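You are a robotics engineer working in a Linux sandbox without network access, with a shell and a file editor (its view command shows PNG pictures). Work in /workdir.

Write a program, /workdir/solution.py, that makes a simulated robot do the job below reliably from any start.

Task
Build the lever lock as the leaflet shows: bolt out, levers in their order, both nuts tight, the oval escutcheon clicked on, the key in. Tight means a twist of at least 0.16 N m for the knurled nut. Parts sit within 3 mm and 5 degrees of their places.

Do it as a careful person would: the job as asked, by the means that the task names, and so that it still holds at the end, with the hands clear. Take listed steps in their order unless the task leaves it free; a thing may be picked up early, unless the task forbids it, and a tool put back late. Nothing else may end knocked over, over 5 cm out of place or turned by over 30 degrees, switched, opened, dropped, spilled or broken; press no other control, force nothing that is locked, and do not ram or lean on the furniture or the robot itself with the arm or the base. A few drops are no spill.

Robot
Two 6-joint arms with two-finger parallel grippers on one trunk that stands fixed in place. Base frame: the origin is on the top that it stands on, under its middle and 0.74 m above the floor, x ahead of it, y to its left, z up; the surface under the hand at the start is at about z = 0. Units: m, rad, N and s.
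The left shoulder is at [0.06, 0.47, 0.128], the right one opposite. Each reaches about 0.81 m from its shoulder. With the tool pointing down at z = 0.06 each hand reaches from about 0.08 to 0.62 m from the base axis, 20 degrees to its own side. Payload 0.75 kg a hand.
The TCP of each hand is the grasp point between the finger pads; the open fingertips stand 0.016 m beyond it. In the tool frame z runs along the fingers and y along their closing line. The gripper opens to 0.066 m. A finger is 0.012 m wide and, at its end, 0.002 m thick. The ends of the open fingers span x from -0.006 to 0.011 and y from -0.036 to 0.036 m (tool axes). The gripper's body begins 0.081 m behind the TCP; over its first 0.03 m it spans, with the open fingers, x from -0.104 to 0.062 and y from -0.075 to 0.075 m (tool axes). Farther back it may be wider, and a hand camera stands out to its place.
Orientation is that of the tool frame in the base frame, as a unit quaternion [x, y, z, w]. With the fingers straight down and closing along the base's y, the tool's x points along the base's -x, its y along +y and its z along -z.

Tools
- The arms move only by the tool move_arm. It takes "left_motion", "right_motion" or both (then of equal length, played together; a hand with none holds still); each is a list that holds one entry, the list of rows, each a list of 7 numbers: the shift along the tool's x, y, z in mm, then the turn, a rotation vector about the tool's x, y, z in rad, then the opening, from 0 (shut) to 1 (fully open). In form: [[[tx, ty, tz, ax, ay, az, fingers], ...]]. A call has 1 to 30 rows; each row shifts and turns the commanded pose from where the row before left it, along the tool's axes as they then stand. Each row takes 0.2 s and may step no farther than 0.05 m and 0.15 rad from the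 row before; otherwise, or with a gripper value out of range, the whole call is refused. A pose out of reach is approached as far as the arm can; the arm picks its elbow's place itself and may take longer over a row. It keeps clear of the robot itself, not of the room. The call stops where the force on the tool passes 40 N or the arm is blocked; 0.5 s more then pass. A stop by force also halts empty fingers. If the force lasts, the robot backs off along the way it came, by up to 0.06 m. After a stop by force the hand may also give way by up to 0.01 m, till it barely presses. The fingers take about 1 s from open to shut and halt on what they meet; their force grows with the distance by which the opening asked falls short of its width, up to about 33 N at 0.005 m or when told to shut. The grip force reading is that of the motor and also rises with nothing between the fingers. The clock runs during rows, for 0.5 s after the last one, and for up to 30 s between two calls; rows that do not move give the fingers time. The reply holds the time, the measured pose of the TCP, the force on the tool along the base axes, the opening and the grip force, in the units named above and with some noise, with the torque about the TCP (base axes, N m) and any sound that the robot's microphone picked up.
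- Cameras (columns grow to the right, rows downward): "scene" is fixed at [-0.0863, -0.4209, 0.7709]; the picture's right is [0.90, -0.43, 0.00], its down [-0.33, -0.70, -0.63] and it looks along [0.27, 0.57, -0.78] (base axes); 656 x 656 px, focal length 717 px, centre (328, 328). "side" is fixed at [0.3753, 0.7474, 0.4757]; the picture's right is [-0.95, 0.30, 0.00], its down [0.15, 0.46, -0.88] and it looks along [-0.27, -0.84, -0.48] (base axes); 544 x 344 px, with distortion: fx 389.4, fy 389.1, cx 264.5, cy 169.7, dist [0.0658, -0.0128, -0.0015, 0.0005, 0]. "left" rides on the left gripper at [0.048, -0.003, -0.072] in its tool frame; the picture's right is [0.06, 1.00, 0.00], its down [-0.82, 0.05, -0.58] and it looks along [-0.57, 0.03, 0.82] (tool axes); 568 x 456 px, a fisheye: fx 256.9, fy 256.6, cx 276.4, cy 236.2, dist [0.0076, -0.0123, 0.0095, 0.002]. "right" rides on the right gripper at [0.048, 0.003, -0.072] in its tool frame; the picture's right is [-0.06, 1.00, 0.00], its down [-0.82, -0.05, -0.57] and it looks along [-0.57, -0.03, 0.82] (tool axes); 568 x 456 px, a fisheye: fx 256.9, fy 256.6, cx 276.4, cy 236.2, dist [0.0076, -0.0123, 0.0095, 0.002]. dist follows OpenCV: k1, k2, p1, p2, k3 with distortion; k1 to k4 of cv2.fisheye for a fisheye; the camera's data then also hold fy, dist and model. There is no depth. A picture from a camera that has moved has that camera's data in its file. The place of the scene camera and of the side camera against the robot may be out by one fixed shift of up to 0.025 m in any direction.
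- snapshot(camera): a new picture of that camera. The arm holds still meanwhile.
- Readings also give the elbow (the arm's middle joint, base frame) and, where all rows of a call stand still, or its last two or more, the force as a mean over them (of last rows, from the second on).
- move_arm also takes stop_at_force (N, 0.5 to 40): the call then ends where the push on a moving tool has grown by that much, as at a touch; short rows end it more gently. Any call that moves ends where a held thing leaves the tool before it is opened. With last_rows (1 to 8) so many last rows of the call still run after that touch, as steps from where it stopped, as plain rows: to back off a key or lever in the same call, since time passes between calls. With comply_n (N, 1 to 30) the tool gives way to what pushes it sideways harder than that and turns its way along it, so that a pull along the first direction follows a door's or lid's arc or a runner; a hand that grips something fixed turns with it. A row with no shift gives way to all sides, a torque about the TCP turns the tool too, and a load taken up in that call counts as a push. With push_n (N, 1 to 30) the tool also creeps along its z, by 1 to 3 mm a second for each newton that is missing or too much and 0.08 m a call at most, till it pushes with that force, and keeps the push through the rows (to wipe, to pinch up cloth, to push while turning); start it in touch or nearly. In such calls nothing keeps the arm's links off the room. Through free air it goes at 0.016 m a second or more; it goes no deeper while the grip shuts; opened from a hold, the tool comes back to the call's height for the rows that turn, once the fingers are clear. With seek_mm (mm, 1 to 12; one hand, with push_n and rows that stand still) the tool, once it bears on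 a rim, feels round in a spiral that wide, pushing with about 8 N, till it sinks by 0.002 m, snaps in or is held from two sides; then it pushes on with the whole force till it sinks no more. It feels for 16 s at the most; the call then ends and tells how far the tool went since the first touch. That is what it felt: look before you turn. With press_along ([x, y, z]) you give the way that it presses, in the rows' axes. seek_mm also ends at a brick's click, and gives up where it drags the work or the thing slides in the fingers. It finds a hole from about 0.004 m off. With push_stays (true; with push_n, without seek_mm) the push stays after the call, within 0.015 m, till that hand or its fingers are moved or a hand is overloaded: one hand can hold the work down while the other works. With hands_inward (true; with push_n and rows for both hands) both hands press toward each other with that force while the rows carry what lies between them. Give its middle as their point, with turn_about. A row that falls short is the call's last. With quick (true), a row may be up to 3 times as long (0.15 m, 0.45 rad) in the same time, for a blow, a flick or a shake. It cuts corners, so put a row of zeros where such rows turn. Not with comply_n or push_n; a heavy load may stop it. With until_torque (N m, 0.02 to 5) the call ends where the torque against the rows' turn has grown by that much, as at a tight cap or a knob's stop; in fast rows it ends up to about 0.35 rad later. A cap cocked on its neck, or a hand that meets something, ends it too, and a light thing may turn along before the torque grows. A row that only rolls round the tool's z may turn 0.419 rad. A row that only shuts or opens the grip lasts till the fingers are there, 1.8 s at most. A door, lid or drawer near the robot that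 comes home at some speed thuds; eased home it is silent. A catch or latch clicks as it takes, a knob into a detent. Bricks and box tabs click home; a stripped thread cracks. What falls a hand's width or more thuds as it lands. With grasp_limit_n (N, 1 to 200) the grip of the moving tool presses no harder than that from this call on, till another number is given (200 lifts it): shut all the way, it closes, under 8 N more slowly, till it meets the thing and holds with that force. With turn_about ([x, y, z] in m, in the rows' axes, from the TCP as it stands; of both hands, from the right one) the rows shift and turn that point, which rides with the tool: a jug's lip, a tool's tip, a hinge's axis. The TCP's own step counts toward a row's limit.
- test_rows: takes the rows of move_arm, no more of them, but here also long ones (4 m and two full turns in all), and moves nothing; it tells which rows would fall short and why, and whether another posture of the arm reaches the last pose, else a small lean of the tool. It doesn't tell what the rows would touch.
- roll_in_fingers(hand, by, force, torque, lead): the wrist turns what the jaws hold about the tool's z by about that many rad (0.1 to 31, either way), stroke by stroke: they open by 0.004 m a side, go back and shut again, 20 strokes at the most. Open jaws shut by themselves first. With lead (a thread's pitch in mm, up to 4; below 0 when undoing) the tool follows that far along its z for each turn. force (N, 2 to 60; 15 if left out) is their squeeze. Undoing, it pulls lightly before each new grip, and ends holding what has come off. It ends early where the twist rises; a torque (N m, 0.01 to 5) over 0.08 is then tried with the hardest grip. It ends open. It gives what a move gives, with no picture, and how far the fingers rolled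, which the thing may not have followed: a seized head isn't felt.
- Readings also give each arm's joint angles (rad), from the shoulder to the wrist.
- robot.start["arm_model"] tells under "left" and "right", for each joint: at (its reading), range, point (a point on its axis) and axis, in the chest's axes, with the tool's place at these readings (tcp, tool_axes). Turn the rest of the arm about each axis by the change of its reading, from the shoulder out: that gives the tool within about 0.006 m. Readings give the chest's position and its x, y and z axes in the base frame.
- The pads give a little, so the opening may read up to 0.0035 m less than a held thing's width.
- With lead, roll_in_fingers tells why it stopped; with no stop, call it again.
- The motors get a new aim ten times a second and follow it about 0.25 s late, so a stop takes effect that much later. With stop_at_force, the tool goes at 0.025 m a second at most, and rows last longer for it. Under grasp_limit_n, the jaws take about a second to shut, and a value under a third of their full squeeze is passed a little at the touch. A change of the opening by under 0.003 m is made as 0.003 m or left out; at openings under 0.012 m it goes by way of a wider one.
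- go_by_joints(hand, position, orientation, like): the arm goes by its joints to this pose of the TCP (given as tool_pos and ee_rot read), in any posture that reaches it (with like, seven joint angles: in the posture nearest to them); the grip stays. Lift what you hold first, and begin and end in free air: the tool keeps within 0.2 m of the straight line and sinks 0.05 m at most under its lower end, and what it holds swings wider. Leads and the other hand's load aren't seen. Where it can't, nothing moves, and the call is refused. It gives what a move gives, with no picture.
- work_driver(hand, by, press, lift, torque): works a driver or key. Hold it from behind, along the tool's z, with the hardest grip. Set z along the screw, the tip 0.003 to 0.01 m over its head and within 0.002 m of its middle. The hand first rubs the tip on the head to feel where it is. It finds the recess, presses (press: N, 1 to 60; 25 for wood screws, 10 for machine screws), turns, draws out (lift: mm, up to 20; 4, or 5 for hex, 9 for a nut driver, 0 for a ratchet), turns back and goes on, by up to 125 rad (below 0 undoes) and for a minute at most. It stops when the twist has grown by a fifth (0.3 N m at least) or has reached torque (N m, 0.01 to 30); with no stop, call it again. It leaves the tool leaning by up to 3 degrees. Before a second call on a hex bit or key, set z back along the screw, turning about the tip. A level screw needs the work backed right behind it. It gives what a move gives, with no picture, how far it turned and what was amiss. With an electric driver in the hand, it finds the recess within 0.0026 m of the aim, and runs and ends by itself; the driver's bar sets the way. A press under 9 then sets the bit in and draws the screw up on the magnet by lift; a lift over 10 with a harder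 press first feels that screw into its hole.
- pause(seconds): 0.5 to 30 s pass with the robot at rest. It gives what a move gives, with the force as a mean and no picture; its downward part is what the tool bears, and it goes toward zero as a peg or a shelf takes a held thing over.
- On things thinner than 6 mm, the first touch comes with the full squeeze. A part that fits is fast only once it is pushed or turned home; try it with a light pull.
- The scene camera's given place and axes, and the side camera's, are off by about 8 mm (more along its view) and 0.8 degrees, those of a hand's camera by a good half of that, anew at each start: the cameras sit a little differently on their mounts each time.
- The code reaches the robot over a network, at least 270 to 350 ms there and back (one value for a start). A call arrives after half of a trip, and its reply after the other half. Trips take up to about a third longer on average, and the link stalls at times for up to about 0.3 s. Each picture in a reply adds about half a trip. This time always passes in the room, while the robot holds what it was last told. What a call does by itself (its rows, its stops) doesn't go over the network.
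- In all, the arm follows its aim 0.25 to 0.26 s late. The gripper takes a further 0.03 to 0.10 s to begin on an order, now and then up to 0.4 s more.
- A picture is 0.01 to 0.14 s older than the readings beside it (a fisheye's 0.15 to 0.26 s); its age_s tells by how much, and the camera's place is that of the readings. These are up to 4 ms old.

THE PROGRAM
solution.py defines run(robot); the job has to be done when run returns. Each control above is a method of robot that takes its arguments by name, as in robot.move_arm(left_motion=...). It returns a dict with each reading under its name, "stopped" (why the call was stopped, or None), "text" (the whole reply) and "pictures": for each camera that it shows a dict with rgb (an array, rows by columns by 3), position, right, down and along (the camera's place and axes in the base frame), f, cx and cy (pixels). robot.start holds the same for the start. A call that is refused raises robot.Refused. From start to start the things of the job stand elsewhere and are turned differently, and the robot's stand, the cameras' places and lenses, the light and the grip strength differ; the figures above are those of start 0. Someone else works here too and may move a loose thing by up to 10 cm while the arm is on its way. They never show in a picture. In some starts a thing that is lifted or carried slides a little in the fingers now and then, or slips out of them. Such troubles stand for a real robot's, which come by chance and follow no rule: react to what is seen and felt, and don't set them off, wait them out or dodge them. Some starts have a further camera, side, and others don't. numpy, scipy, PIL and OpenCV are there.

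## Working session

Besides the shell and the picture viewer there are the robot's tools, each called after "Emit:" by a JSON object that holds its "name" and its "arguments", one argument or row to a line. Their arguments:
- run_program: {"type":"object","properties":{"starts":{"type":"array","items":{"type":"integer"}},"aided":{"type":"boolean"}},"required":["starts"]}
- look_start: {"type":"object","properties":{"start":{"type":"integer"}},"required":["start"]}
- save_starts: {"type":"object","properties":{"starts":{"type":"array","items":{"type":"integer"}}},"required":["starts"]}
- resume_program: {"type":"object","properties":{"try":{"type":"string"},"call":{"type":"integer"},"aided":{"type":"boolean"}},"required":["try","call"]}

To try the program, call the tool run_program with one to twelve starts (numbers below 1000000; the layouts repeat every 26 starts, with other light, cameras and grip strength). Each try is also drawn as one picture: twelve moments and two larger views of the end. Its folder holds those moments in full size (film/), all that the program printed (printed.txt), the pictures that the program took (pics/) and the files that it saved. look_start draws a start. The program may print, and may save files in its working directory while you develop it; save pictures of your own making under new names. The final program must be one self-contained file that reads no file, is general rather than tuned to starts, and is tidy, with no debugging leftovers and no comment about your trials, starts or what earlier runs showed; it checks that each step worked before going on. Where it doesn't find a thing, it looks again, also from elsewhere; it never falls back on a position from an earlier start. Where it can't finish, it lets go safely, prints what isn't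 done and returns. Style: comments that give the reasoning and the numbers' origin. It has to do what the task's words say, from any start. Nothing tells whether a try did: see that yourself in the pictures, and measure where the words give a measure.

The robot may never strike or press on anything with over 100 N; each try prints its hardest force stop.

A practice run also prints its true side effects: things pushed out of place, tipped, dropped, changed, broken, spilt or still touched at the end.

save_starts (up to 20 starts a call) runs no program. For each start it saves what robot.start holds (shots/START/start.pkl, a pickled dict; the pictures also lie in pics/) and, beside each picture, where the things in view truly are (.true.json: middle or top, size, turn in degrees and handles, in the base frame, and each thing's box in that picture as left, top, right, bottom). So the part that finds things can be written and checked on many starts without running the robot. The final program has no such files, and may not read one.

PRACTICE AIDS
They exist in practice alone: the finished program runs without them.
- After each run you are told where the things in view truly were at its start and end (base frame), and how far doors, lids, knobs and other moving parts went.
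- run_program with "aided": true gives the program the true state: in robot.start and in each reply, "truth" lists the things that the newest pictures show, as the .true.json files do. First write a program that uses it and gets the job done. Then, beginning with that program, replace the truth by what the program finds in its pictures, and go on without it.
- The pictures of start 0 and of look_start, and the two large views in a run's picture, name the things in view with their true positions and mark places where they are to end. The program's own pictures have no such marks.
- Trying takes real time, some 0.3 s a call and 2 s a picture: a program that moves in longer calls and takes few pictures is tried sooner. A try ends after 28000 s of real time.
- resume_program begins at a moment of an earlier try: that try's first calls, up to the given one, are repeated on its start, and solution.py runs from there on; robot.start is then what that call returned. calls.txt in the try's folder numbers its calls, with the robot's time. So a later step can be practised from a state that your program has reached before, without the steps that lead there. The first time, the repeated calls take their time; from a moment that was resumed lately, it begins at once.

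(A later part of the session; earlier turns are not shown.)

```bash
cd /workdir && cat src/f_*.py src/g_*.py
```

```text
# --------------------------------------------------------------------------------------
# An arm: where its tool truly is, and how to get it somewhere in spite of friction
# --------------------------------------------------------------------------------------

# Friction holds a joint until its command is this far ahead (rad); measured by reversing it.
BAND = np.array([6, 9, 7, 2.5, 2, 6]) / 1000
LEVERAGE = np.array([400, 400, 350, 200, 200, 60])      # mm that the work moves per rad, roughly
WANDER = 0.003                      # the part of a reading's error that changes with posture (rad)


class Trouble(Exception):
    """A step did not go as it should."""


class NoWay(Trouble):
    """The hand cannot get there from where it is."""


class Arm:
    """The true joint angles are taken as the readings plus a fixed and a wandering error. A
    Kalman filter learns both, and where the base stands, from every picture of the board."""

    def __init__(self, robot, hand):
        self.robot, self.hand = robot, hand
        self.chain = Chain(robot.start, hand)
        self.mount = None           # the camera's pose in the tool frame
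        self.state = np.r_[0, 0, TABLE, np.zeros(12)]
        self.cov = np.diag(np.r_[30, 30, 3, [0.03] * 6, [WANDER] * 6] ** 2)
        self.band, self.slack = BAND.copy(), np.zeros(6)
        self.fingers = WIDEST       # the opening asked for
        self.held = self.hold = self.width = None       # a part, the tool's pose in its frame, its width
        self.anchor = None          # that pose as it was first seen, or last seen to change
        self.heard = ""
        self.read(robot.start)
        self.q_seen = self.q

    def read(self, reply):
        # The tool's position is given more finely than the angles are, so it refines them.
        q = np.array(reply[self.hand + "_joint angles"])[MOVING]
        T, J = self.chain.jacobian(q)
        self.q = q + np.linalg.pinv(J[:3]) @ (1000 * np.array(reply[self.hand + "_tool_pos"]) - T[:3, 3])
        self.opening = 1000 * reply[self.hand + "_opening"]
        self.heard += str(reply.get("heard") or "")
        return reply

    def fading(self, q):
        """How much of the wandering error that was seen last still holds at q."""
        apart = (q - self.q_seen) ** 2
        return np.exp(-np.sqrt(apart + 0.2 * apart[:5].sum()) / 0.5)

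    def error(self, q):
        return self.state[3:9] + self.fading(q) * self.state[9:]

    def tool_at(self, q):
        return pose(self.state[:3]) @ self.chain.forward(q + self.error(q))

    @property
    def tool(self):
        return self.tool_at(self.q)

    def solve(self, target, near=None, room=1):
        """The readings at which the tool is truly at the target, or None. Only the posture with
        the elbow up and the wrist bent down is used. Plans keep well away from limits and
        straight joints, so that corrections, which ask for less `room`, are always possible."""
        chain = self.chain
        target = pose(-self.state[:3]) @ target
        if near is None:
            near = np.array([chain.zero[0], 0.2, 1.4, 0, 1.5, 0])
            T, points, axes = chain.spread(near)
            now, then = T[:3, 3] - points[0], (target @ shift(z=-200))[:3, 3] - points[0]
            near[0] += axes[0, 2] * np.arctan2(cross2(now, then), now[:2] @ then[:2])
            T, _, axes = chain.spread(near)
            near[5] = axes[5] @ T[:3, 2] * np.radians(yaw_of(inverse(T) @ target))
        q = chain.solve(target, near)
        if q is None:
            return None
        q = q - self.error(q - self.error(q))
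        q[5] = np.radians(wrap(np.degrees(q[5])))
        spare = np.minimum(q - chain.limits[:, 0], chain.limits[:, 1] - q).min()
        return q if min(spare / 0.06, q[2] / 0.4, q[4] / 0.15, (2.3 - abs(q[3])) / 0.4) > room else None

    def line(self, target, start=None, step=8):
        """Joint angles along the straight line from `start` to the target, or None."""
        path = [self.q if start is None else start]
        here = self.tool_at(path[0])
        way = as_step(inverse(here) @ target)
        count = int(np.linalg.norm(way) / step) + 1
        for i in range(count):
            path.append(self.solve(here @ as_pose(way * (i + 1) / count), path[-1], 0.1))
            if path[-1] is None or np.abs(path[-1] - path[-2]).max() > 0.6:
                return None
        return path[1:]

    def play(self, commands, **options):
        """Sends the arm through the joint commands, of which the first is the present one."""
        poses = [self.chain.forward(command) for command in commands]
        steps = [as_step(inverse(a) @ b) for a, b in zip(poses, poses[1:])]
        rows = [np.r_[step[:3], np.radians(step[3:]), self.fingers / WIDEST].tolist() for step in steps]
        for i in range(0, len(rows), 30):
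            reply = self.read(self.robot.move_arm(**{self.hand + "_motion": [rows[i:i + 30]]}, **options))
            if reply["stopped"]:
                break
        return reply

    def follow(self, path, stride=30, touching=False, **options):
        """Moves along a path of joint angles, eased at both ends, `stride` mm a row at most.
        Each moving joint's command runs ahead by its friction band and falls back at the end,
        so that the joint does not creep on. Gives whether the move ran to its end."""
        path = np.array([self.q, *path])
        moving = np.ptp(path, axis=0) * LEVERAGE > 0.12
        path[:, ~moving] = self.q[~moving]
        steps = np.array([gap(*map(self.chain.forward, pair)) for pair in zip(path, path[1:])])
        # A row may turn by 8.6 degrees, which is worth 50 mm of shift.
        covered = np.r_[0, np.cumsum(np.maximum(steps[:, 0], 5.8 * steps[:, 1]) + 1e-6)]
        count = int(1.5 * covered[-1] / stride) + 2
        part = np.linspace(0, 1, count + 1)
        rows = np.column_stack([np.interp(covered[-1] * part ** 2 * (3 - 2 * part), covered, q) for q in path.T])
        ways = np.sign(np.diff(rows, axis=0))
        ahead = rows + self.band * np.vstack([ways[0], ways])
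        reply = self.play([self.q + self.slack, *ahead, ahead[-1], path[-1]], **options)
        miss = path[-1] - self.q
        if reply["stopped"]:
            self.slack = np.zeros(6)
        elif touching:
            self.slack = miss
        else:                       # a long move's miss is mostly the command's drift, a short one's friction
            friction = np.interp(covered[-1], (3, 30), (0.65, 0.25))
            self.slack = np.clip(np.where(moving, friction, 1) * miss, -self.band, self.band)
            self.band = np.clip(self.band + 0.1 * np.clip(miss * ways[-1], -0.003, 0.003), 0.4 * BAND, 2 * BAND)
        return not reply["stopped"]

    def reach(self, target, within=np.inf, **options):
        """Goes straight to the target, and corrects till the readings are `within` mm of it; height
        and turn count half. It stops trying when something is in the way. Gives what is left."""
        miss = np.inf
        for _ in range(4):
            path = self.line(target)
            if path is None:
                raise Trouble("out of the %s arm's reach" % self.hand)
            if not self.follow(path, **options):
                raise Trouble("the %s hand was stopped" % self.hand)
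            tool, before = self.tool, miss
            miss = np.linalg.norm([*(tool - target)[:3, 3] * (1, 1, 0.5), 0.5 * gap(tool, target)[1]])
            if miss < within or miss > max(0.8 * before, 2.5):
                break
        return miss

    def grip(self, opening):
        self.fingers = float(np.clip(opening, 0, WIDEST))
        self.play([self.q + self.slack] * 4)

    @property
    def holds(self):
        """Whether the part is still between the pads, which give by up to 3.5 mm."""
        return self.held is not None and abs(self.opening + 1 - self.width) < 5

    def snapshot(self):
        return View(self.robot.snapshot(camera=self.hand)["pictures"][self.hand])

    def place(self, view):
        """Gives a picture just taken its camera's pose in the world."""
        view.pose = self.tool @ self.mount
        blank_fingers(view, self.tool, self.opening)
        return view

    def doubts(self):
        """Brings the filter to the present posture. Gives how the world seems to move with each
        of the filter's unknowns, and the covariance of that seeming pose."""
        fade = np.r_[np.ones(9), self.fading(self.q)]
        self.state, self.q_seen = fade * self.state, self.q
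        self.cov = np.outer(fade, fade) * self.cov + np.diag(WANDER ** 2 * (1 - fade ** 2))
        _, points, axes = self.chain.spread(self.q + self.error(self.q))
        twists = np.vstack([np.cross(points + self.state[:3], axes).T, np.degrees(axes.T)])
        H = -np.c_[np.eye(6, 3), twists, twists]
        return H, H @ self.cov @ H.T + doubt((0.1, 0.1, 0.1, 0.05, 0.05, 0.05), self.tool)

    def learn(self, view, world):
        """Takes in a fit of the world's fixed things to a picture just taken."""
        H, cov = self.doubts()
        gain = self.cov @ H.T @ np.linalg.inv(cov)
        self.cov = self.cov - gain @ (cov - world.cov) @ gain.T
        camera = inverse(world.pose) @ view.pose
        for _ in range(2):          # twice, as large first errors are not linear
            self.state = self.state + gain @ as_step(self.tool @ self.mount @ inverse(camera))
        view.pose = self.tool @ self.mount

# --------------------------------------------------------------------------------------
# Keeping clear: a map of heights, and points on the hand that have to stay above it
# --------------------------------------------------------------------------------------

def finger_points():
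    points = []
    for z in (16, 14, 12, 9, 6, 2, -3, -9, -16, -25, -36, -47, -60):
        back, thick = TIP - z, min(1.6 + 0.35 * (TIP - z), 19)
        for x in np.linspace(-1.8 - 0.35 * back, 8.1 + 0.2 * back + 8 * (z < -40), 5):
            points += [on_finger(x, z, t) for t in (0, thick / 2, thick)]
    return np.array(points)


FINGER = finger_points()
# The rest of the hand, as the other hand's camera shows it: the fingers' rail, the camera on
# its stalk, the block that stands out opposite to it, and the wrist.
BODY = np.vstack([grid(np.linspace(-32, 32, 6), np.linspace(-75, 75, 13), [-76, -112]),
                  grid([40, 52], [-8, 8], [-68]), grid([62], [-8, 8], [-78, -90]),
                  *(grid([x], [-24, -8, 8, 24], [z]) for x, z in
                    [(-46, -115), (-60, -108), (-75, -101), (-90, -96), (-104, -101), (-114, -124)]),
                  grid([-36, 0, 36], [-36, 0, 36], [-135, -170, -205, -240])])


class Relief:
    """The height of everything on the table in 1 mm cells, also widened by some margins."""
    CORNER = np.array([-360, -640])
    CELLS = grid(np.arange(860), np.arange(1240), [0]).reshape(1240, 860, 3)[..., :2] + CORNER

    def __init__(self, ground, things):
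        heights = np.full(ground.shape, TABLE, np.float32)
        bodies = [(carry(T, prism.corners), prism, T) for shape, T in things for prism in shape.prisms]
        for corners, prism, T in sorted(bodies, key=lambda body: body[0][:, 2].max()):
            if tilt_of(T @ prism.frame) < 3:
                rings = [carry(T @ prism.frame, np.c_[ring, np.full(len(ring), prism.z1)])[:, :2] for ring in prism.rings]
            else:
                rings = [cv2.convexHull(corners[:, :2].astype(np.float32))[:, 0]]
            cv2.fillPoly(heights, [np.round(8 * (ring - self.CORNER)).astype(np.int32) for ring in rings],
                         float(corners[:, 2].max()), shift=3)
        self.maps = {0: np.maximum(heights, ground)}

    def under(self, points, margin):
        if margin not in self.maps:
            self.maps[margin] = widen(self.maps[0], margin) if margin > 0 else -widen(-self.maps[0], -margin)
        cells = np.clip(np.round(points[:, :2] - self.CORNER).astype(int), 0, (859, 1239))
        return self.maps[margin][cells[:, 1], cells[:, 0]]

    def rise(self, tool, openings, margin=0, load=(), floor=TABLE):
        """How far the hand has to rise for its fingers, at all the openings, and for the points
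        of its load to be just clear of what is within `margin` of them. The body keeps 4 mm."""
        near = carry(tool, np.vstack([side for opening in openings for side in both_fingers(FINGER, opening)]
                                     + [np.reshape(load, (-1, 3))]))
        far = carry(tool, BODY)
        return max((np.maximum(self.under(near, margin), floor) - near[:, 2]).max(), (self.under(far, 9) - far[:, 2]).max() + 4)


def route(arm, target, relief, load=()):
    """Joint angles that take the hand up, over all that is on the way, and down to the target.
    If the hand's long side would sweep into something tall, the wrist rolls first or last,
    or the hand goes by way of the open space over the case."""
    goal = arm.solve(target, room=0.3)
    if goal is None:
        return None
    start, openings = arm.tool, (arm.opening, arm.fingers)
    low = min(start[2, 3], target[2, 3])
    for height in low + np.array([0, 10, 20, 35, 50, 75, 100, 140, 190]):
        up, down = (arm.line(shift(z=max(height - T[2, 3], 0)) @ T, q, 20) for T, q in ((start, arm.q), (target, goal)))
        if up is None or down is None:
            break
        a, b = up[-1], down[-1]
        vias = [[], [np.r_[b[:5], a[5]]], [np.r_[a[:5], b[5]]]]
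        hub = arm.solve(shift(z=height) @ DOWN)
        if height > 100 and hub is not None:
            vias.append([np.r_[hub[:5], a[5]], np.r_[hub[:5], b[5]]])
        for via in vias:
            across = [q for c, d in zip([a] + via, via + [b])
                      for q in np.linspace(c, d, int(np.abs((d - c) * np.maximum(LEVERAGE, 130)).max() / 9) + 2)]
            tools = [arm.tool_at(q) for q in across]
            # Near its ends the way may be as tight as the ends themselves are. Far from them it
            # stays over any low part, in case that is not where it was seen.
            free = [min(gap(T, end)[0] + gap(T, end)[1] for end in (start, target)) for T in tools]
            if all(relief.rise(T, openings, 9 if room > 30 else 2, load, 20 if room > 60 else TABLE) < -min(8, room / 3)
                   for T, room in zip(tools, free)):
                return up + across + down[-2::-1] + [goal]
    return None
```

```bash
cd /workdir && cat src/h_*.py src/j_*.py
```

```text
# --------------------------------------------------------------------------------------
# Searching: what stands out from the bare board and table, and which part lies there how
# --------------------------------------------------------------------------------------

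def beyond_board(points):
    x, y = points[..., 0], points[..., 1]
    return np.maximum.reduce([BOARD[0] - x, x - BOARD[1], BOARD[2] - y, y - BOARD[3]])


# Places all over the work area, 2 mm apart, at half the height of a part that lies there.
SPOTS = grid(np.arange(-240, 290, 2.0), np.arange(-440, 380, 2.0), [6]).reshape(410, 265, 3)
SPOTS[..., 2] += TABLE * (beyond_board(SPOTS) > 0)

# Colours as logarithms of brightness, red / green and green / blue, against the grey table:
# the usual value and its spread, as measured in hand pictures under many lights.
WOOD, GLARE = np.array([0, 0.15, 0.18]), np.array([0.55, 0, -0.04])
PAINT = (0.35, 0.2, 0.17)
COLOURS = {"red": ((0.1, 0.62, 0.02), PAINT), "white": (GLARE, PAINT), "blue": ((0.03, -0.3, -0.44), PAINT),
           "black": ((-0.4, 0.03, 0), PAINT), "green": ((-0.08, -0.52, 0.38), PAINT), "purple": ((0.1, 0.34, -0.53), PAINT),
           "steel": ((0.3, 0, -0.04), (0.7, 0.1, 0.12)), "blued": ((-0.25, 0, -0.07), (0.7, 0.08, 0.09)),
           "brass": ((-0.05, 0.15, 0.48), (0.5, 0.12, 0.16))}


def likeness(colour, name):
    """From 0 to 1. Glare washes a paint out in part, and brass altogether."""
    usual, spread = COLOURS[name]
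    return np.max([(1 - 0.6 * wash) * np.exp(-(((colour - usual - wash * (GLARE - usual)) / spread) ** 2).sum(-1))
                   for wash in ((0, 0.33, 0.66, 1) if name == "brass" else (0, 0.3))], axis=0)


def silhouette(view, things):
    covered = np.zeros_like(view.free)
    for shape, T in things:
        for prism in shape.prisms:
            pixels = np.round(16 * np.clip(view.project(carry(T, prism.corners)), -999, 1999)).astype(np.int32)
            n = len(pixels) // 2
            for face in [pixels[n:]] + [pixels[[i, (i + 1) % n, (i + 1) % n + n, i + n]] for i in range(n)]:
                cv2.fillPoly(covered, [face], 1, shift=4)
    return covered


class Foreground:
    """For each pixel of a view: its colour, how much it stands out from the bare ground
    (0 to 1), and whether it shows a place at which a loose part could be."""

    def __init__(self, view, ground):
        height, width = view.free.shape
        pixels = grid(np.arange(width), np.arange(height), [0]).reshape(height, width, 3)[..., :2]
        upper, lower = (view.on_level(pixels, z) for z in (0, TABLE))
        board = beyond_board(upper) < 0
        near = (view.free > 0) & (np.linalg.norm(lower - view.eye, axis=2) < 2.2 * (view.eye[2] - TABLE))
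        self.open = near.copy()
        for z in (TABLE + 1, 0, 15, 30, 50, 70, 95, 120, 150):
            cells = np.clip(view.on_level(pixels, z)[..., :2] - Relief.CORNER, 0, (859, 1239)).astype(int)
            self.open &= (ground[cells[..., 1], cells[..., 0]] < z) | (board & (z < 0))
        light = np.log(view.smoothed + 8)
        colour = np.dstack([light.mean(2), light[..., 0] - light[..., 1], light[..., 1] - light[..., 2]])
        surfaces = [(self.open & board, WOOD), (self.open & ~board & (beyond_board(lower) > 0), 0 * WOOD)]
        most, own = max(surfaces, key=lambda surface: surface[0].sum())
        self.colour = colour = colour - (np.median(colour[most], axis=0) - own).astype(np.float32)
        differences, wide = [], (int(560 / view.eye[2] ** 0.5),) * 2
        for surface, bare in surfaces:
            bare = np.median(colour[surface], axis=0) if surface.sum() > 3000 else bare
            # Shadows are soft, so the bare ground's colour is the local mean of what is like it.
            for limits in ((0.5, 0.08, 0.12), (0.2, 0.05, 0.07), (0.12, 0.04, 0.05)):
                like = (surface & (np.abs(colour - bare) < limits).all(2))[..., None].astype(np.float32)
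                total, count = (cv2.blur(cv2.blur(image, wide), wide) for image in (colour * like, like))
                bare = (total + 0.01 * bare) / (count[..., None] + 0.01)
            off = (colour - bare) / (0.25, 0.05, 0.06)
            off[..., 0] = np.maximum(off[..., 0], -0.55 * off[..., 0])      # darker may be a shadow
            differences.append((off ** 2).sum(2))
        # Along the board's edge, either ground will do, and so will the wood of its dark side.
        side = (((colour - WOOD) / (1.5, 0.1, 0.12)) ** 2).sum(2) + 9 * (colour[..., 0] > WOOD[0] + 0.15)
        edge = (beyond_board(upper) > -4) & (np.minimum(beyond_board(upper), beyond_board(lower)) < 4)
        difference = np.where(edge, np.minimum.reduce([*differences, side]), np.where(board, *differences))
        self.stands_out = (difference ** 2 / (difference ** 2 + 1)).astype(np.float32)
        # The board's own edges would speak for any long, thin part, so they are not counted.
        self.view = copy.copy(view)
        self.view.free, self.view.maps = view.free.copy(), {}
        for z, level in ((0, upper), (TABLE, lower)):
            self.view.free[(np.abs(beyond_board(level)) < (view.eye[2] - z) / 130) & ((z == 0) | ~board)] = 0


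def top_view(foregrounds, things):
    """The foregrounds laid together over SPOTS, without the things that are known: how much
    each spot stands out, and its colour."""
    total, colour, count = 0, 0, 1e-3
    for foreground in foregrounds:
        view = foreground.view
        unknown = (foreground.open & (widen(silhouette(view, things), 2) == 0)).astype(np.float32)
        pixels = view.project(SPOTS)
        weight = view.sample(unknown, pixels) * unit(view.eye - SPOTS)[..., 2] ** 3
        total = total + weight * view.sample(foreground.stands_out, pixels)
        colour = colour + weight[..., None] * view.sample(foreground.colour, pixels)
        count = count + weight
    return total / (count + 0.05), colour / count[..., None]


def find_leaflet(views):
    """The middle and direction of the leaflet's foot. Of all places for it, this is the one at
    which its white margin is the most brighter than what lies just outside."""
    def contrast(poses, inner, outer):
        total = 0
        for view in views:
            light = np.log(view.smoothed.min(2) + 8)
            a, b = (view.project(np.array([carry(T, points) for T in poses])) for points in (inner, outer))
            total = total + (np.clip(view.sample(light, a) - view.sample(light, b), -0.4, 0.4)
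                             * view.is_free(a) * view.is_free(b)).sum(1)
        return total

    def placed(x, y, yaw):
        return shift(x, y, TABLE) @ turn(Z, yaw)

    slope = unit((LEAFLET[0], 0, LEAFLET[2]))
    foot = grid([0], np.arange(-150, 151, 10), [0])
    feet = grid(np.arange(130, 290, 2), [0], np.arange(-15, 15.1, 0.75))
    x, _, yaw = feet[contrast([placed(*place) for place in feet], foot + 4 * slope, foot - 4 * X).argmax()]
    sides = np.array([up * slope + side * LEAFLET[1] / 2 * Y for up in range(5, 100, 5) for side in (1, -1)])
    inward = -np.sign(sides * Y)
    feet = [(*carry(placed(x, 0, yaw), along * Y)[:2], yaw) for along in range(-130, 131, 2)]
    return feet[contrast([placed(*place) for place in feet], sides + 4 * inward, sides - 4 * inward).argmax()]


def candidates(part, stands_out, colour, count):
    """The spots that look most like the part's mark."""
    size = np.clip(np.ptp(part.shape.corners[:, :2], axis=0).min() / 6, 2.5, 12)
    merit = cv2.GaussianBlur((stands_out * likeness(colour, part.colour)).astype(np.float32), (0, 0), size)
    merit -= 0.5 * cv2.GaussianBlur(merit, (0, 0), 3 * size)
    peaks = np.argwhere((merit == widen(merit, 9)) & (merit > 0.04))
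    spots = [SPOTS[i, j] for i, j in sorted(peaks, key=lambda peak: -merit[tuple(peak)])[:count]]
    # Standing in its holder, the key is too thin and too tall to show in a view from the top.
    return [np.r_[HOLDER, 40.0]] * (part.name == "key") + spots


def postures(part, spot, relief):
    """The ways in which the part may lie at the spot, in groups of (how far it may be tilted from
    them, poses): flat in each of its rests, or leaning on the board's edge."""
    at_edge = abs(beyond_board(spot)) < np.ptp(part.shape.corners, axis=0).max() / 2 + 5
    edge = np.cross(Z, [beyond_board(spot + way) - beyond_board(spot) for way in (X, Y, Z)])
    levels = relief.under(spot + grid([-12, 0, 12], [-12, 0, 12], [0]), 2)
    levels = {*levels[levels < 42], *((0.0, TABLE) if at_edge else ())} or {TABLE}      # higher is the robot
    for rest in part.rests:
        turns = [turn(Z, yaw) @ rest for yaw in range(0, 360 // (len(part.alike) if abs(rest[2, 2]) > 0.5 else 1), 10)]
        for level in levels:
            yield 1, [part.lying(turned, spot, level) for turned in turns]
        if at_edge:
            yield 6, [part.lying(turn(edge, lean) @ turned, spot, TABLE) for turned in turns for lean in (9, 20, 31)]


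def unrest(part, T, relief):
    """By how many mm the part would be sunk into what is under it, or hang in the air."""
    points = carry(T, part.shape.skin)
    clear = points[:, 2] - relief.under(points, 2)
    sunk, hanging = (relief.under(points, -2) - points[:, 2]).max(), clear.min()
    if tilt_of(part.nearest_rest(T)) > 6:
        # A leaning part has to touch something higher up, too.
        hanging = max(hanging, clear[points[:, 2] - clear > points[:, 2].min() + 2].min(initial=6))
    return max(sunk - 1, 0) + max(hanging - 1, 0)


def rate(part, found, foregrounds, relief, things):
    """Rates a fit by its edges, by how much more its silhouette stands out than a narrow ring
    round it, by the colour at its mark, by stray edges on its plain faces, and by whether the
    part could rest like that. A part rates 0.65 to 1.2, an empty place below 0.45."""
    inside, outside, colours, strays = [], [], [np.full(10, 0.3)], [np.zeros(40)]
    mark = Shape([Prism(box(-7, 7, -7, 7), -3, 0, rims="t")]), found.pose @ pose(part.mark)
    for foreground in foregrounds:
        view = foreground.view
        own = silhouette(view, [(part.shape, found.pose)])
        ring = (widen(own, 5) > widen(own, 1)) & (silhouette(view, things) == 0)
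        inside.append(foreground.stands_out[(own > 0) & foreground.open])
        outside.append(foreground.stands_out[ring & foreground.open])
        colours.append(likeness(foreground.colour[(own & silhouette(view, [mark]) > 0) & foreground.open], part.colour))
        index, pixels, _, _ = view.outline(part.shape, found.pose)
        pixels, drawn = np.round(pixels).astype(np.int32), 1 - own
        drawn[pixels[:, 1], pixels[:, 0]] = 1
        if part.shape.painted[index].any():     # what painted lines enclose may be patterned
            cv2.fillConvexPoly(drawn, cv2.convexHull(pixels[part.shape.painted[index]]), 1)
        strays.append(view.edge_maps(0).max(0)[(widen(drawn, 3) == 0) & (view.free > 0)])
    inside, outside, colour, stray = (sum(map(np.sum, values)) / max(sum(map(len, values)), 1)
                                      for values in (inside, outside, colours, strays))
    found.rating = (found.support + 0.5 * (inside - outside - stray) - 2 * max(0.25 - colour, 0)
                    - 0.04 * unrest(part, found.pose, relief))
    return found


def examine(part, spot, foregrounds, relief, things):
    """Rated fits of the part at the spot, best first."""
    around = spot + grid([-20, 0, 20], [-20, 0, 20], [0])
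    clear = [(f.view.sample(np.float32(f.open), f.view.project(around)).mean() ** 3 / np.linalg.norm(f.view.eye - spot) ** 2, f)
             for f in foregrounds]
    best = max(quality for quality, _ in clear)
    foregrounds = [f for quality, f in sorted(clear, key=lambda item: -item[0])[:3] if quality >= 0.15 * best]
    views = [f.view for f in foregrounds]
    things = [(shape, T) for shape, T in things if np.linalg.norm(carry(T, shape.corners) - spot, axis=1).min() < 100]
    radius = np.clip(np.ptp(part.shape.corners, axis=0)[:2].min() / 4 + 9, 12, 24)
    guesses = []
    for tilt, poses in postures(part, spot, relief):
        slid = [slide(views[:2], part.shape, T, radius) for T in poses]
        slid = [(score - 0.02 * unrest(part, T, relief), T, tilt) for score, T in slid]
        guesses += sorted(slid, key=lambda guess: -guess[0])[:3]
    fits = []
    for _, T, tilt in sorted(guesses, key=lambda guess: -guess[0])[:12]:
        cov = doubt((4, 4, 1 + 0.3 * tilt, tilt, tilt, 6), pose(part.shape.middle, T[:3, :3].T))
        found = fit(part.shape, T, views, cov, (5, 4, 3, 2, 1.5), others=things)
        fits.append(rate(part, found, foregrounds, relief, things))
    return sorted(fits, key=lambda found: -found.rating)

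# --------------------------------------------------------------------------------------
# The scene: what is known of the table, and how the hand cameras keep it up to date
# --------------------------------------------------------------------------------------

# Hand poses in the base frame from which the case is looked for, and at which a hand waits.
STATIONS = {"left": [(260, 130, 200, 0), (300, 200, 230, -50), (230, 60, 250, 0)],
            "right": [(270, -180, 220, 90), (220, -130, 240, 70), (330, -130, 240, 110)]}
PARKS = {"left": (320, 430, 200), "right": (320, -430, 200)}

# The robot's own pole and shoulders, as round steps: place in the base frame, radius, height.
STANDS = [((0, 0), 52, 45), ((0, 0), 33, 92), ((0, 0), 20, 900),
          *(((60, y), radius, height) for y in (470, -470) for radius, height in [(112, -4), (66, 70), (45, 170)])]


def downward(x, y, z, yaw=0, pitch=0):
    return shift(x, y, z) @ turn(Z, yaw) @ turn(Y, pitch) @ DOWN


class Scene:
    def __init__(self, robot):
        self.robot = robot
        self.arms = self.left, self.right = Arm(robot, "left"), Arm(robot, "right")
        self.parts = kit()
        self.fixtures = Shape(fixture_prisms())
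        self.world = Shape(fixture_prisms() + board_prisms())
        self.leaflet = None         # its foot's middle and direction
        self.parked = set()

    def loose(self, but=None):
        return [(part.shape, part.pose) for part in self.parts if part.pose is not None and part is not but]

    def things(self, but=None):
        """All that may hide a part."""
        return [(self.fixtures, np.eye(4))] + self.loose(but)

    def ground(self):
        """The heights of the table, of the robot's pole and shoulders, and of the leaflet."""
        ground = np.full(Relief.CELLS.shape[:2], TABLE, np.float32)
        for place, radius, height in STANDS:
            cv2.circle(ground, tuple(int(c) for c in self.right.state[:2] + place - Relief.CORNER), radius, height, -1)
        if self.leaflet is not None:
            x, y, yaw = self.leaflet
            behind, along = ((Relief.CELLS - (x, y)) @ turn(Z, yaw)[:2, :2]).transpose(2, 0, 1)
            height = np.minimum((behind + 2) / LEAFLET[0], 1) * LEAFLET[2] * (np.abs(along) < LEAFLET[1] / 2 + 8)
            ground = np.maximum(ground, TABLE + height)
        return ground.astype(np.float32)

    def relief(self, but=None):
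        return Relief(self.ground(), [(self.world, np.eye(4))] + self.loose(but))

    def park(self, arm):
        if arm not in self.parked:
            target = pose(arm.state[:3]) @ downward(*PARKS[arm.hand])
            if arm.mount is None:   # it starts high above everything
                arm.reach(target)
            else:
                self.move(arm, target)
            self.parked.add(arm)

    def use(self, arm):
        """Only one hand at a time is over the board."""
        self.park(self.right if arm is self.left else self.left)
        self.parked.discard(arm)

    def move(self, arm, target):
        self.carry_along(arm)
        load = carry(inverse(arm.hold), arm.held.shape.points[::3]) if arm.held else ()
        path = route(arm, target, self.relief(arm.held), load)
        if path is None:
            raise NoWay("no clear way for the %s hand" % arm.hand)
        if not arm.follow(path):
            raise Trouble("the %s hand was stopped on its way" % arm.hand)

    def travel(self, arm, target):
        self.use(arm)
        self.move(arm, target)

    def find_case(self, arm):
        """First bearings for an arm: its fingers tell how its camera sits, the case where it is."""
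        self.use(arm)
        best = 0
        for station in STATIONS[arm.hand]:
            arm.reach(pose(arm.state[:3]) @ downward(*station))
            view = arm.snapshot()
            fingers = find_fingers(view, arm.chain.forward(arm.q), arm.opening)
            if fingers.support > best:
                best, arm.mount = fingers.support, inverse(fingers.pose) @ view.pose
            if best < 0.85 and station != STATIONS[arm.hand][-1]:
                continue
            # The case is the one large blue-green thing on the table.
            spots = grid(np.arange(50, 480, 4), np.arange(-250, 400, 4), [24]).reshape(-1, 108, 3) + arm.state[:3]
            pixels = arm.place(view).project(spots)
            red, green, _ = view.sample(view.smoothed, pixels).transpose(2, 0, 1)
            teal = np.clip((green - red) / (green + red + 20), -0.1, 0.2) * view.is_free(pixels)
            teal = cv2.blur(teal, (23, 29)) - cv2.blur(teal, (41, 47))
            arm.state[:2] -= spots.reshape(-1, 3)[teal.argmax(), :2]
            view.pose = arm.tool @ arm.mount
            case = Shape(case_prisms())
            guesses = sweep(view, case, [shift(z=z) @ turn(Z, a) for z in (-15, 0, 15) for a in range(-8, 9, 2)], 36, 3)
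            cov = arm.doubts()[1]
            found = max((fit(self.world, T @ shift(*nudge), [view], cov, (8, 6, 4, 3, 2, 1.5), np.eye(4))
                         for _, T in guesses for nudge in ((0, 0), (3, 3), (-3, -3))), key=lambda f: f.support)
            if found.support > 0.55:
                arm.learn(view, found)
                return view
        raise Trouble("the case was not found")

    def look(self, arm):
        """A picture from where the hand is; the case and the board in it tell where that is."""
        view = arm.place(arm.snapshot())
        self.carry_along(arm)
        found = fit(self.world, np.eye(4), [view], arm.doubts()[1], (6, 4, 3, 2, 1.5), others=self.loose())
        if found.support > 0.4:
            arm.learn(view, found)
            self.carry_along(arm)
        return view

    def carry_along(self, arm):
        if arm.held:
            arm.held.pose = arm.tool @ inverse(arm.hold)

    def track(self, part, views, guess, sigmas, radius=12):
        """Fits a part near where it is expected; `sigmas` tell how near, in the world's axes."""
        others, middle = self.things(part), pose(part.shape.middle)
        cov = doubt(sigmas, middle @ pose(axes=guess[:3, :3].T))
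        turns = [guess @ middle @ turn(guess[2, :3], a * sigmas[5]) @ inverse(middle) for a in (-1, 0, 1)]
        starts = [guess] + [T for _, T in sweep(views[-1], part.shape, turns, radius, others=others, keep=2)]
        return max((fit(part.shape, T, views, cov, prior=guess, others=others) for T in starts), key=lambda f: f.support)

    def fix(self, part):
        """Makes a seated part one of the fixed things by which the hands take their bearings."""
        prisms = [prism.moved(part.seat) for prism in part.shape.prisms]
        self.fixtures, self.world = Shape(self.fixtures.prisms + prisms), Shape(self.world.prisms + prisms)
        part.pose = None
```

```bash
cd /workdir && cat src/k_*.py src/l_*.py
```

```text
# --------------------------------------------------------------------------------------
# Planning: how to take a part, and where to set it down if it has to be taken anew
# --------------------------------------------------------------------------------------

LOOK = 45                           # the hand looks at a part from this far above its grip
STEEPEST = 54                       # leaning more, the hand's camera would be on the table

# Places on the board and the table where a part may be set down if nothing else lies there.
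STAGES = [(-5, -105), (-10, -150), (20, -200), (90, -150), (90, -90), (90, -20), (90, 40), (-95, -60), (-95, 0),
          (-95, 60), (31, 190), (-44, 190), (60, -345), (-20, -345), (-175, 60), (60, 340)]


def upward(tool):
    """The way off a part: as straight up as the pads allow. One mm of height."""
    way = Z - tool[2, 1] * tool[:3, 1]
    return way / way[2]


def above(tool, height):
    return pose(height * upward(tool)) @ tool


def lean_of(tool):
    return 180 - tilt_of(tool)


def strain(arm, tool, height):
    """A cost for the arm's posture at the tool's pose and that high over it; infinite out of reach."""
    q = arm.solve(tool)
    high = None if q is None else arm.solve(above(tool, height), q)
    if high is None or abs(high[5] - q[5]) > 1:
        return np.inf
    return 10 * max(0.7 - high[2], 0) + 10 * max(0.5 - q[4], 0) + 10 * max(abs(q[5]) - 2.8, 0) + lean_of(tool) / 30


class Take:
    """A way to take a part: `hold` is the tool's pose in the frame of the part once that has
    been turned by `alike`; `put` is where the part is set down, or None if it goes to its seat."""

    def __init__(self, arm, grip, alike, hold, opening, cost):
        self.arm, self.grip, self.alike, self.hold, self.opening, self.cost = arm, grip, alike, hold, opening, cost
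        self.put = None


def takes(arm, part, at, relief, rest=None):
    """The ways, best first, in which the arm can take the part at that pose without touching
    anything else, so that it can then be seated or, with `rest`, be set down that way."""
    found = []
    # A round part is taken with level pads; of its turns, every second one is enough.
    is_round = len(part.alike) > 2
    alikes = part.alike[::2] if is_round and abs(at[2, 2]) > 0.95 else part.alike
    for grip in (grip for grip in part.grips if grip.final or rest is not None):
        for hold in (hold for hold in grip.holds if rest is None or lean_of(rest @ hold) < STEEPEST):
            for alike in alikes:
                tool = at @ alike @ hold
                if lean_of(tool) > STEEPEST or abs(tool[2, 1]) > (0.14 if is_round else 0.6):
                    continue
                for spare in (16, 10, 5, 3):
                    openings = (grip.width - 2, min(grip.width + spare, WIDEST))
                    rise = max(relief.rise(tool, openings, 1) + 0.7, 0)
                    if rise <= grip.give:
                        tool = above(tool, rise)
                        cost = strain(arm, tool, LOOK) + 8 / spare + rise / 3 + 1.5 * (relief.rise(tool, openings, 4) > 0)
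                        found.append(Take(arm, grip, alike, inverse(at @ alike) @ tool, openings[1], cost))
                        break
    return sorted((take for take in found if take.cost < np.inf), key=lambda take: take.cost)


def seating(arm, part, hold, width, relief):
    """The best (cost, seat, height of letting go) for a part that is held that way."""
    options = [(np.inf, part.seat, 0)]
    for alike in part.alike:
        tool = part.seat @ alike @ hold
        drop = max(relief.rise(tool, (width - 3, width + 3)) + 0.3, 0)
        if drop <= part.drop + 1 and lean_of(tool) < STEEPEST:
            # The nearer the camera is to the part's origin, its hole or tip, the better it guides.
            far = np.linalg.norm((hold @ arm.mount)[:3, 3])
            options.append((strain(arm, tool, part.entry + 10) + drop / 3 + far / 15, part.seat @ alike, min(drop, part.drop)))
    return min(options, key=lambda option: option[0])


def setting(arm, put, hold, width, relief):
    """A cost for setting a part down at `put` that is held that way."""
    tool = put @ hold
    drop = max(relief.rise(tool, (width - 3, min(width + 10, WIDEST)), 3) + 0.3, 0)
    return strain(arm, tool, 25) + drop if drop < 2 else np.inf


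def stages(part, rest, relief):
    """The poses at which the part can lie on bare, level ground with room round it."""
    for spot in STAGES:
        on_board = beyond_board(np.array(spot)) < 0
        level = 0 if on_board else TABLE
        for yaw in range(0, 360, 30):
            put = part.lying(turn(Z, yaw) @ rest, spot, level)
            corners = carry(put, part.shape.corners)
            if relief.under(corners, 12).max() <= level and (not on_board or beyond_board(corners).max() < -8):
                yield put


def plan_direct(arm, part, at, relief, tries=8):
    """The best way for the arm to take the part from that pose straight to its seat, or None."""
    options = takes(arm, part, at, relief)[:tries]
    for take in options:
        take.cost += seating(arm, part, take.hold, take.grip.width, relief)[0]
    return min((take for take in options if take.cost < np.inf), key=lambda take: take.cost, default=None)


def plan_staging(scene, part, rest, relief):
    """The best way to set the part down in that rest, at a place from which it can go on."""
    upright = tilt_of(rest) < 45
    firsts = [take for arm in scene.arms for take in takes(arm, part, part.pose, relief, rest)[:5]]
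    best, known = None, {}
    for put in stages(part, rest, relief) if firsts else ():
        cost, take = min(((take.cost + setting(take.arm, put, take.hold, take.grip.width, relief), take)
                          for take in firsts), key=lambda option: option[0])
        if cost >= (best[0] if best else np.inf):
            continue
        # An upright round part is the same at any turn, so its place alone tells what can follow.
        key = np.round(put[:3, 3] if upright and len(part.alike) > 2 else put, 1).tobytes()
        if key not in known:
            nexts = [plan_direct(scene.left, part, put, relief, 1)] if upright else \
                    [take for arm in scene.arms for take in takes(arm, part, put, relief, np.eye(4))]
            known[key] = min((take.cost for take in nexts if take), default=np.inf)
        if cost + known[key] < (best[0] if best else np.inf):
            best = cost + known[key], take, put
    if best:
        best[1].put = best[2]
        return best[1]


def plan(scene, part):
    """The next take. The left hand seats every part. One that it cannot reach, or that lies the
    wrong way, is first set down elsewhere; leaning from one side to the other in between, a
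    hand turns it by up to a quarter turn. Where even that fails, it is moved as it lies."""
    relief = scene.relief(part)
    take = plan_direct(scene.left, part, part.pose, relief)
    for rest in sorted(part.rests, key=tilt_of):
        take = take or plan_staging(scene, part, rest, relief)
    if take is None:
        raise Trouble("no way to take the " + part.name)
    return take

# --------------------------------------------------------------------------------------
# Finding the parts
# --------------------------------------------------------------------------------------

# From these places (x, y, pitch), 180 mm up, the hand cameras cover the board and its surroundings.
LOOKOUTS = {"right": [(110, -195, 0), (130, -310, 0), (-60, -250, 10)],
            "left": [(140, -10, 0), (140, 170, 0), (-60, 160, 8)]}
PLAUSIBLE = 0.5                     # the least rating at which a part is taken to be there


def look_from(scene, arm, tool):
    """A list with the picture from that pose; an empty one if the hand has no way there."""
    arm.fingers = WIDEST
    try:
        scene.travel(arm, tool)
    except NoWay:
        return []
    return [scene.look(arm)]


def overlook(scene, arm, offset=(0, 0, 0)):
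    """Pictures from the arm's lookouts, all shifted by the offset."""
    views = []
    for x, y, pitch in LOOKOUTS[arm.hand]:
        tool = shift(*offset) @ downward(x, y, 180, 0, pitch)
        if arm.solve(tool) is not None and scene.relief().rise(tool, (WIDEST,), 9) < -8:
            views += look_from(scene, arm, tool)
    return views


def looks(scene, spot, height):
    """Yields pictures of the spot from that high over it, each from another side."""
    relief, sides = scene.relief(), []
    for arm in scene.arms:
        options = []
        for yaw, pitch in grid(range(-180, 180, 30), (0, 15, 30), [0])[:, :2]:
            # The camera stands 40 mm aside, as flat metal glares when it is seen from straight above.
            tool = pose(spot) @ downward(0, 0, 0, yaw, pitch) @ shift(-8, 0, -height)
            cost = strain(arm, tool, 0)
            if cost < 6 and relief.rise(tool, (WIDEST,), 9) < -8:
                options.append((cost + pitch / 15 + abs(arm.solve(tool)[5] - arm.q[5]), yaw, tool))
        for _, yaw, tool in sorted(options, key=lambda option: option[0]):
            if all(abs(wrap(yaw - side)) > 75 for side in sides):
                sides.append(yaw)
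                yield from look_from(scene, arm, tool)


def search(scene, part, foregrounds, empty=()):
    """Gives the part the likeliest pose in the foregrounds away from the `empty` spots, or none.
    Places at which known things lie are tried last: it may have fallen on one of them."""
    part.pose, best = None, PLAUSIBLE
    relief, things = scene.relief(), scene.things()
    for known in (things, []):
        for spot in candidates(part, *top_view(foregrounds, known), 6):
            for found in examine(part, spot, foregrounds, relief, things)[:1]:
                middle = carry(found.pose, part.shape.middle)
                if found.rating > best and all(np.linalg.norm(middle - other) > 12 for other in empty):
                    part.pose, best = part.levelled(found.pose), found.rating
            if best > (PLAUSIBLE if part.name == "key" else 0.9):
                break
        if part.pose is not None:
            return


def survey(scene):
    """Finds the case, the leaflet and, roughly, all parts. Those that are the most distinct come
    first, so that they are not taken for others."""
    views = []
    for arm in (scene.right, scene.left):
        views += [scene.find_case(arm)] + overlook(scene, arm)
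    scene.leaflet = find_leaflet(views)
    foregrounds = [Foreground(view, scene.ground()) for view in views]
    order = ("cap", "lever", "bolt", "escutcheon", "block", "nut", "key", "comb")
    for part in sorted(scene.parts, key=lambda part: order.index(part.name.split()[-1])):
        search(scene, part, foregrounds)


def inspect(scene, part):
    """Looks closely at where the part is thought to be, from more sides till it is clear how it
    lies. Tells whether it is there."""
    spot, foregrounds, best = carry(part.pose, part.mark), [], None
    for view in itertools.islice(looks(scene, part.middle, 62), 3):
        foregrounds.append(Foreground(view, scene.ground()))
        best, *others = examine(part, spot, foregrounds, scene.relief(part), scene.things(part))
        rival = max((other.rating for other in others if part.apart(other.pose, best.pose)[1] > 30), default=0)
        if best.rating > max(rival + 0.1, PLAUSIBLE + 0.1) or (best.rating < PLAUSIBLE and len(foregrounds) > 1):
            break
    if best is None or best.rating < PLAUSIBLE:
        return False
    part.pose = part.levelled(best.pose)
    return True


def find(scene, part):
    """Makes sure where the part is: by a close look at where it was seen last, else by pictures
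    of all round there, else by pictures of the whole table, taken from new places each time."""
    empty = [] if part.pose is None else [part.middle]
    if empty and inspect(scene, part):
        return
    for offset in [None] * len(empty) + [(0, 0, -20), (-35, 40, 0), (30, -45, 20)]:
        if offset is None:
            views = list(itertools.islice(looks(scene, empty[0], 150), 3))
        else:
            views, empty = [view for arm in (scene.right, scene.left) for view in overlook(scene, arm, offset)], []
        foregrounds = [Foreground(view, scene.ground()) for view in views]
        for _ in range(3 if views else 0):
            search(scene, part, foregrounds, empty)
            if part.pose is None:
                break
            if stands_in_holder(part) or inspect(scene, part):
                return
            empty.append(part.middle)
    part.pose = None
    raise Trouble("the %s was not found" % part.name)


def stands_in_holder(part):
    return part.name == "key" and part.pose is not None and np.linalg.norm(part.pose[:2, 3] - HOLDER) < 10
```

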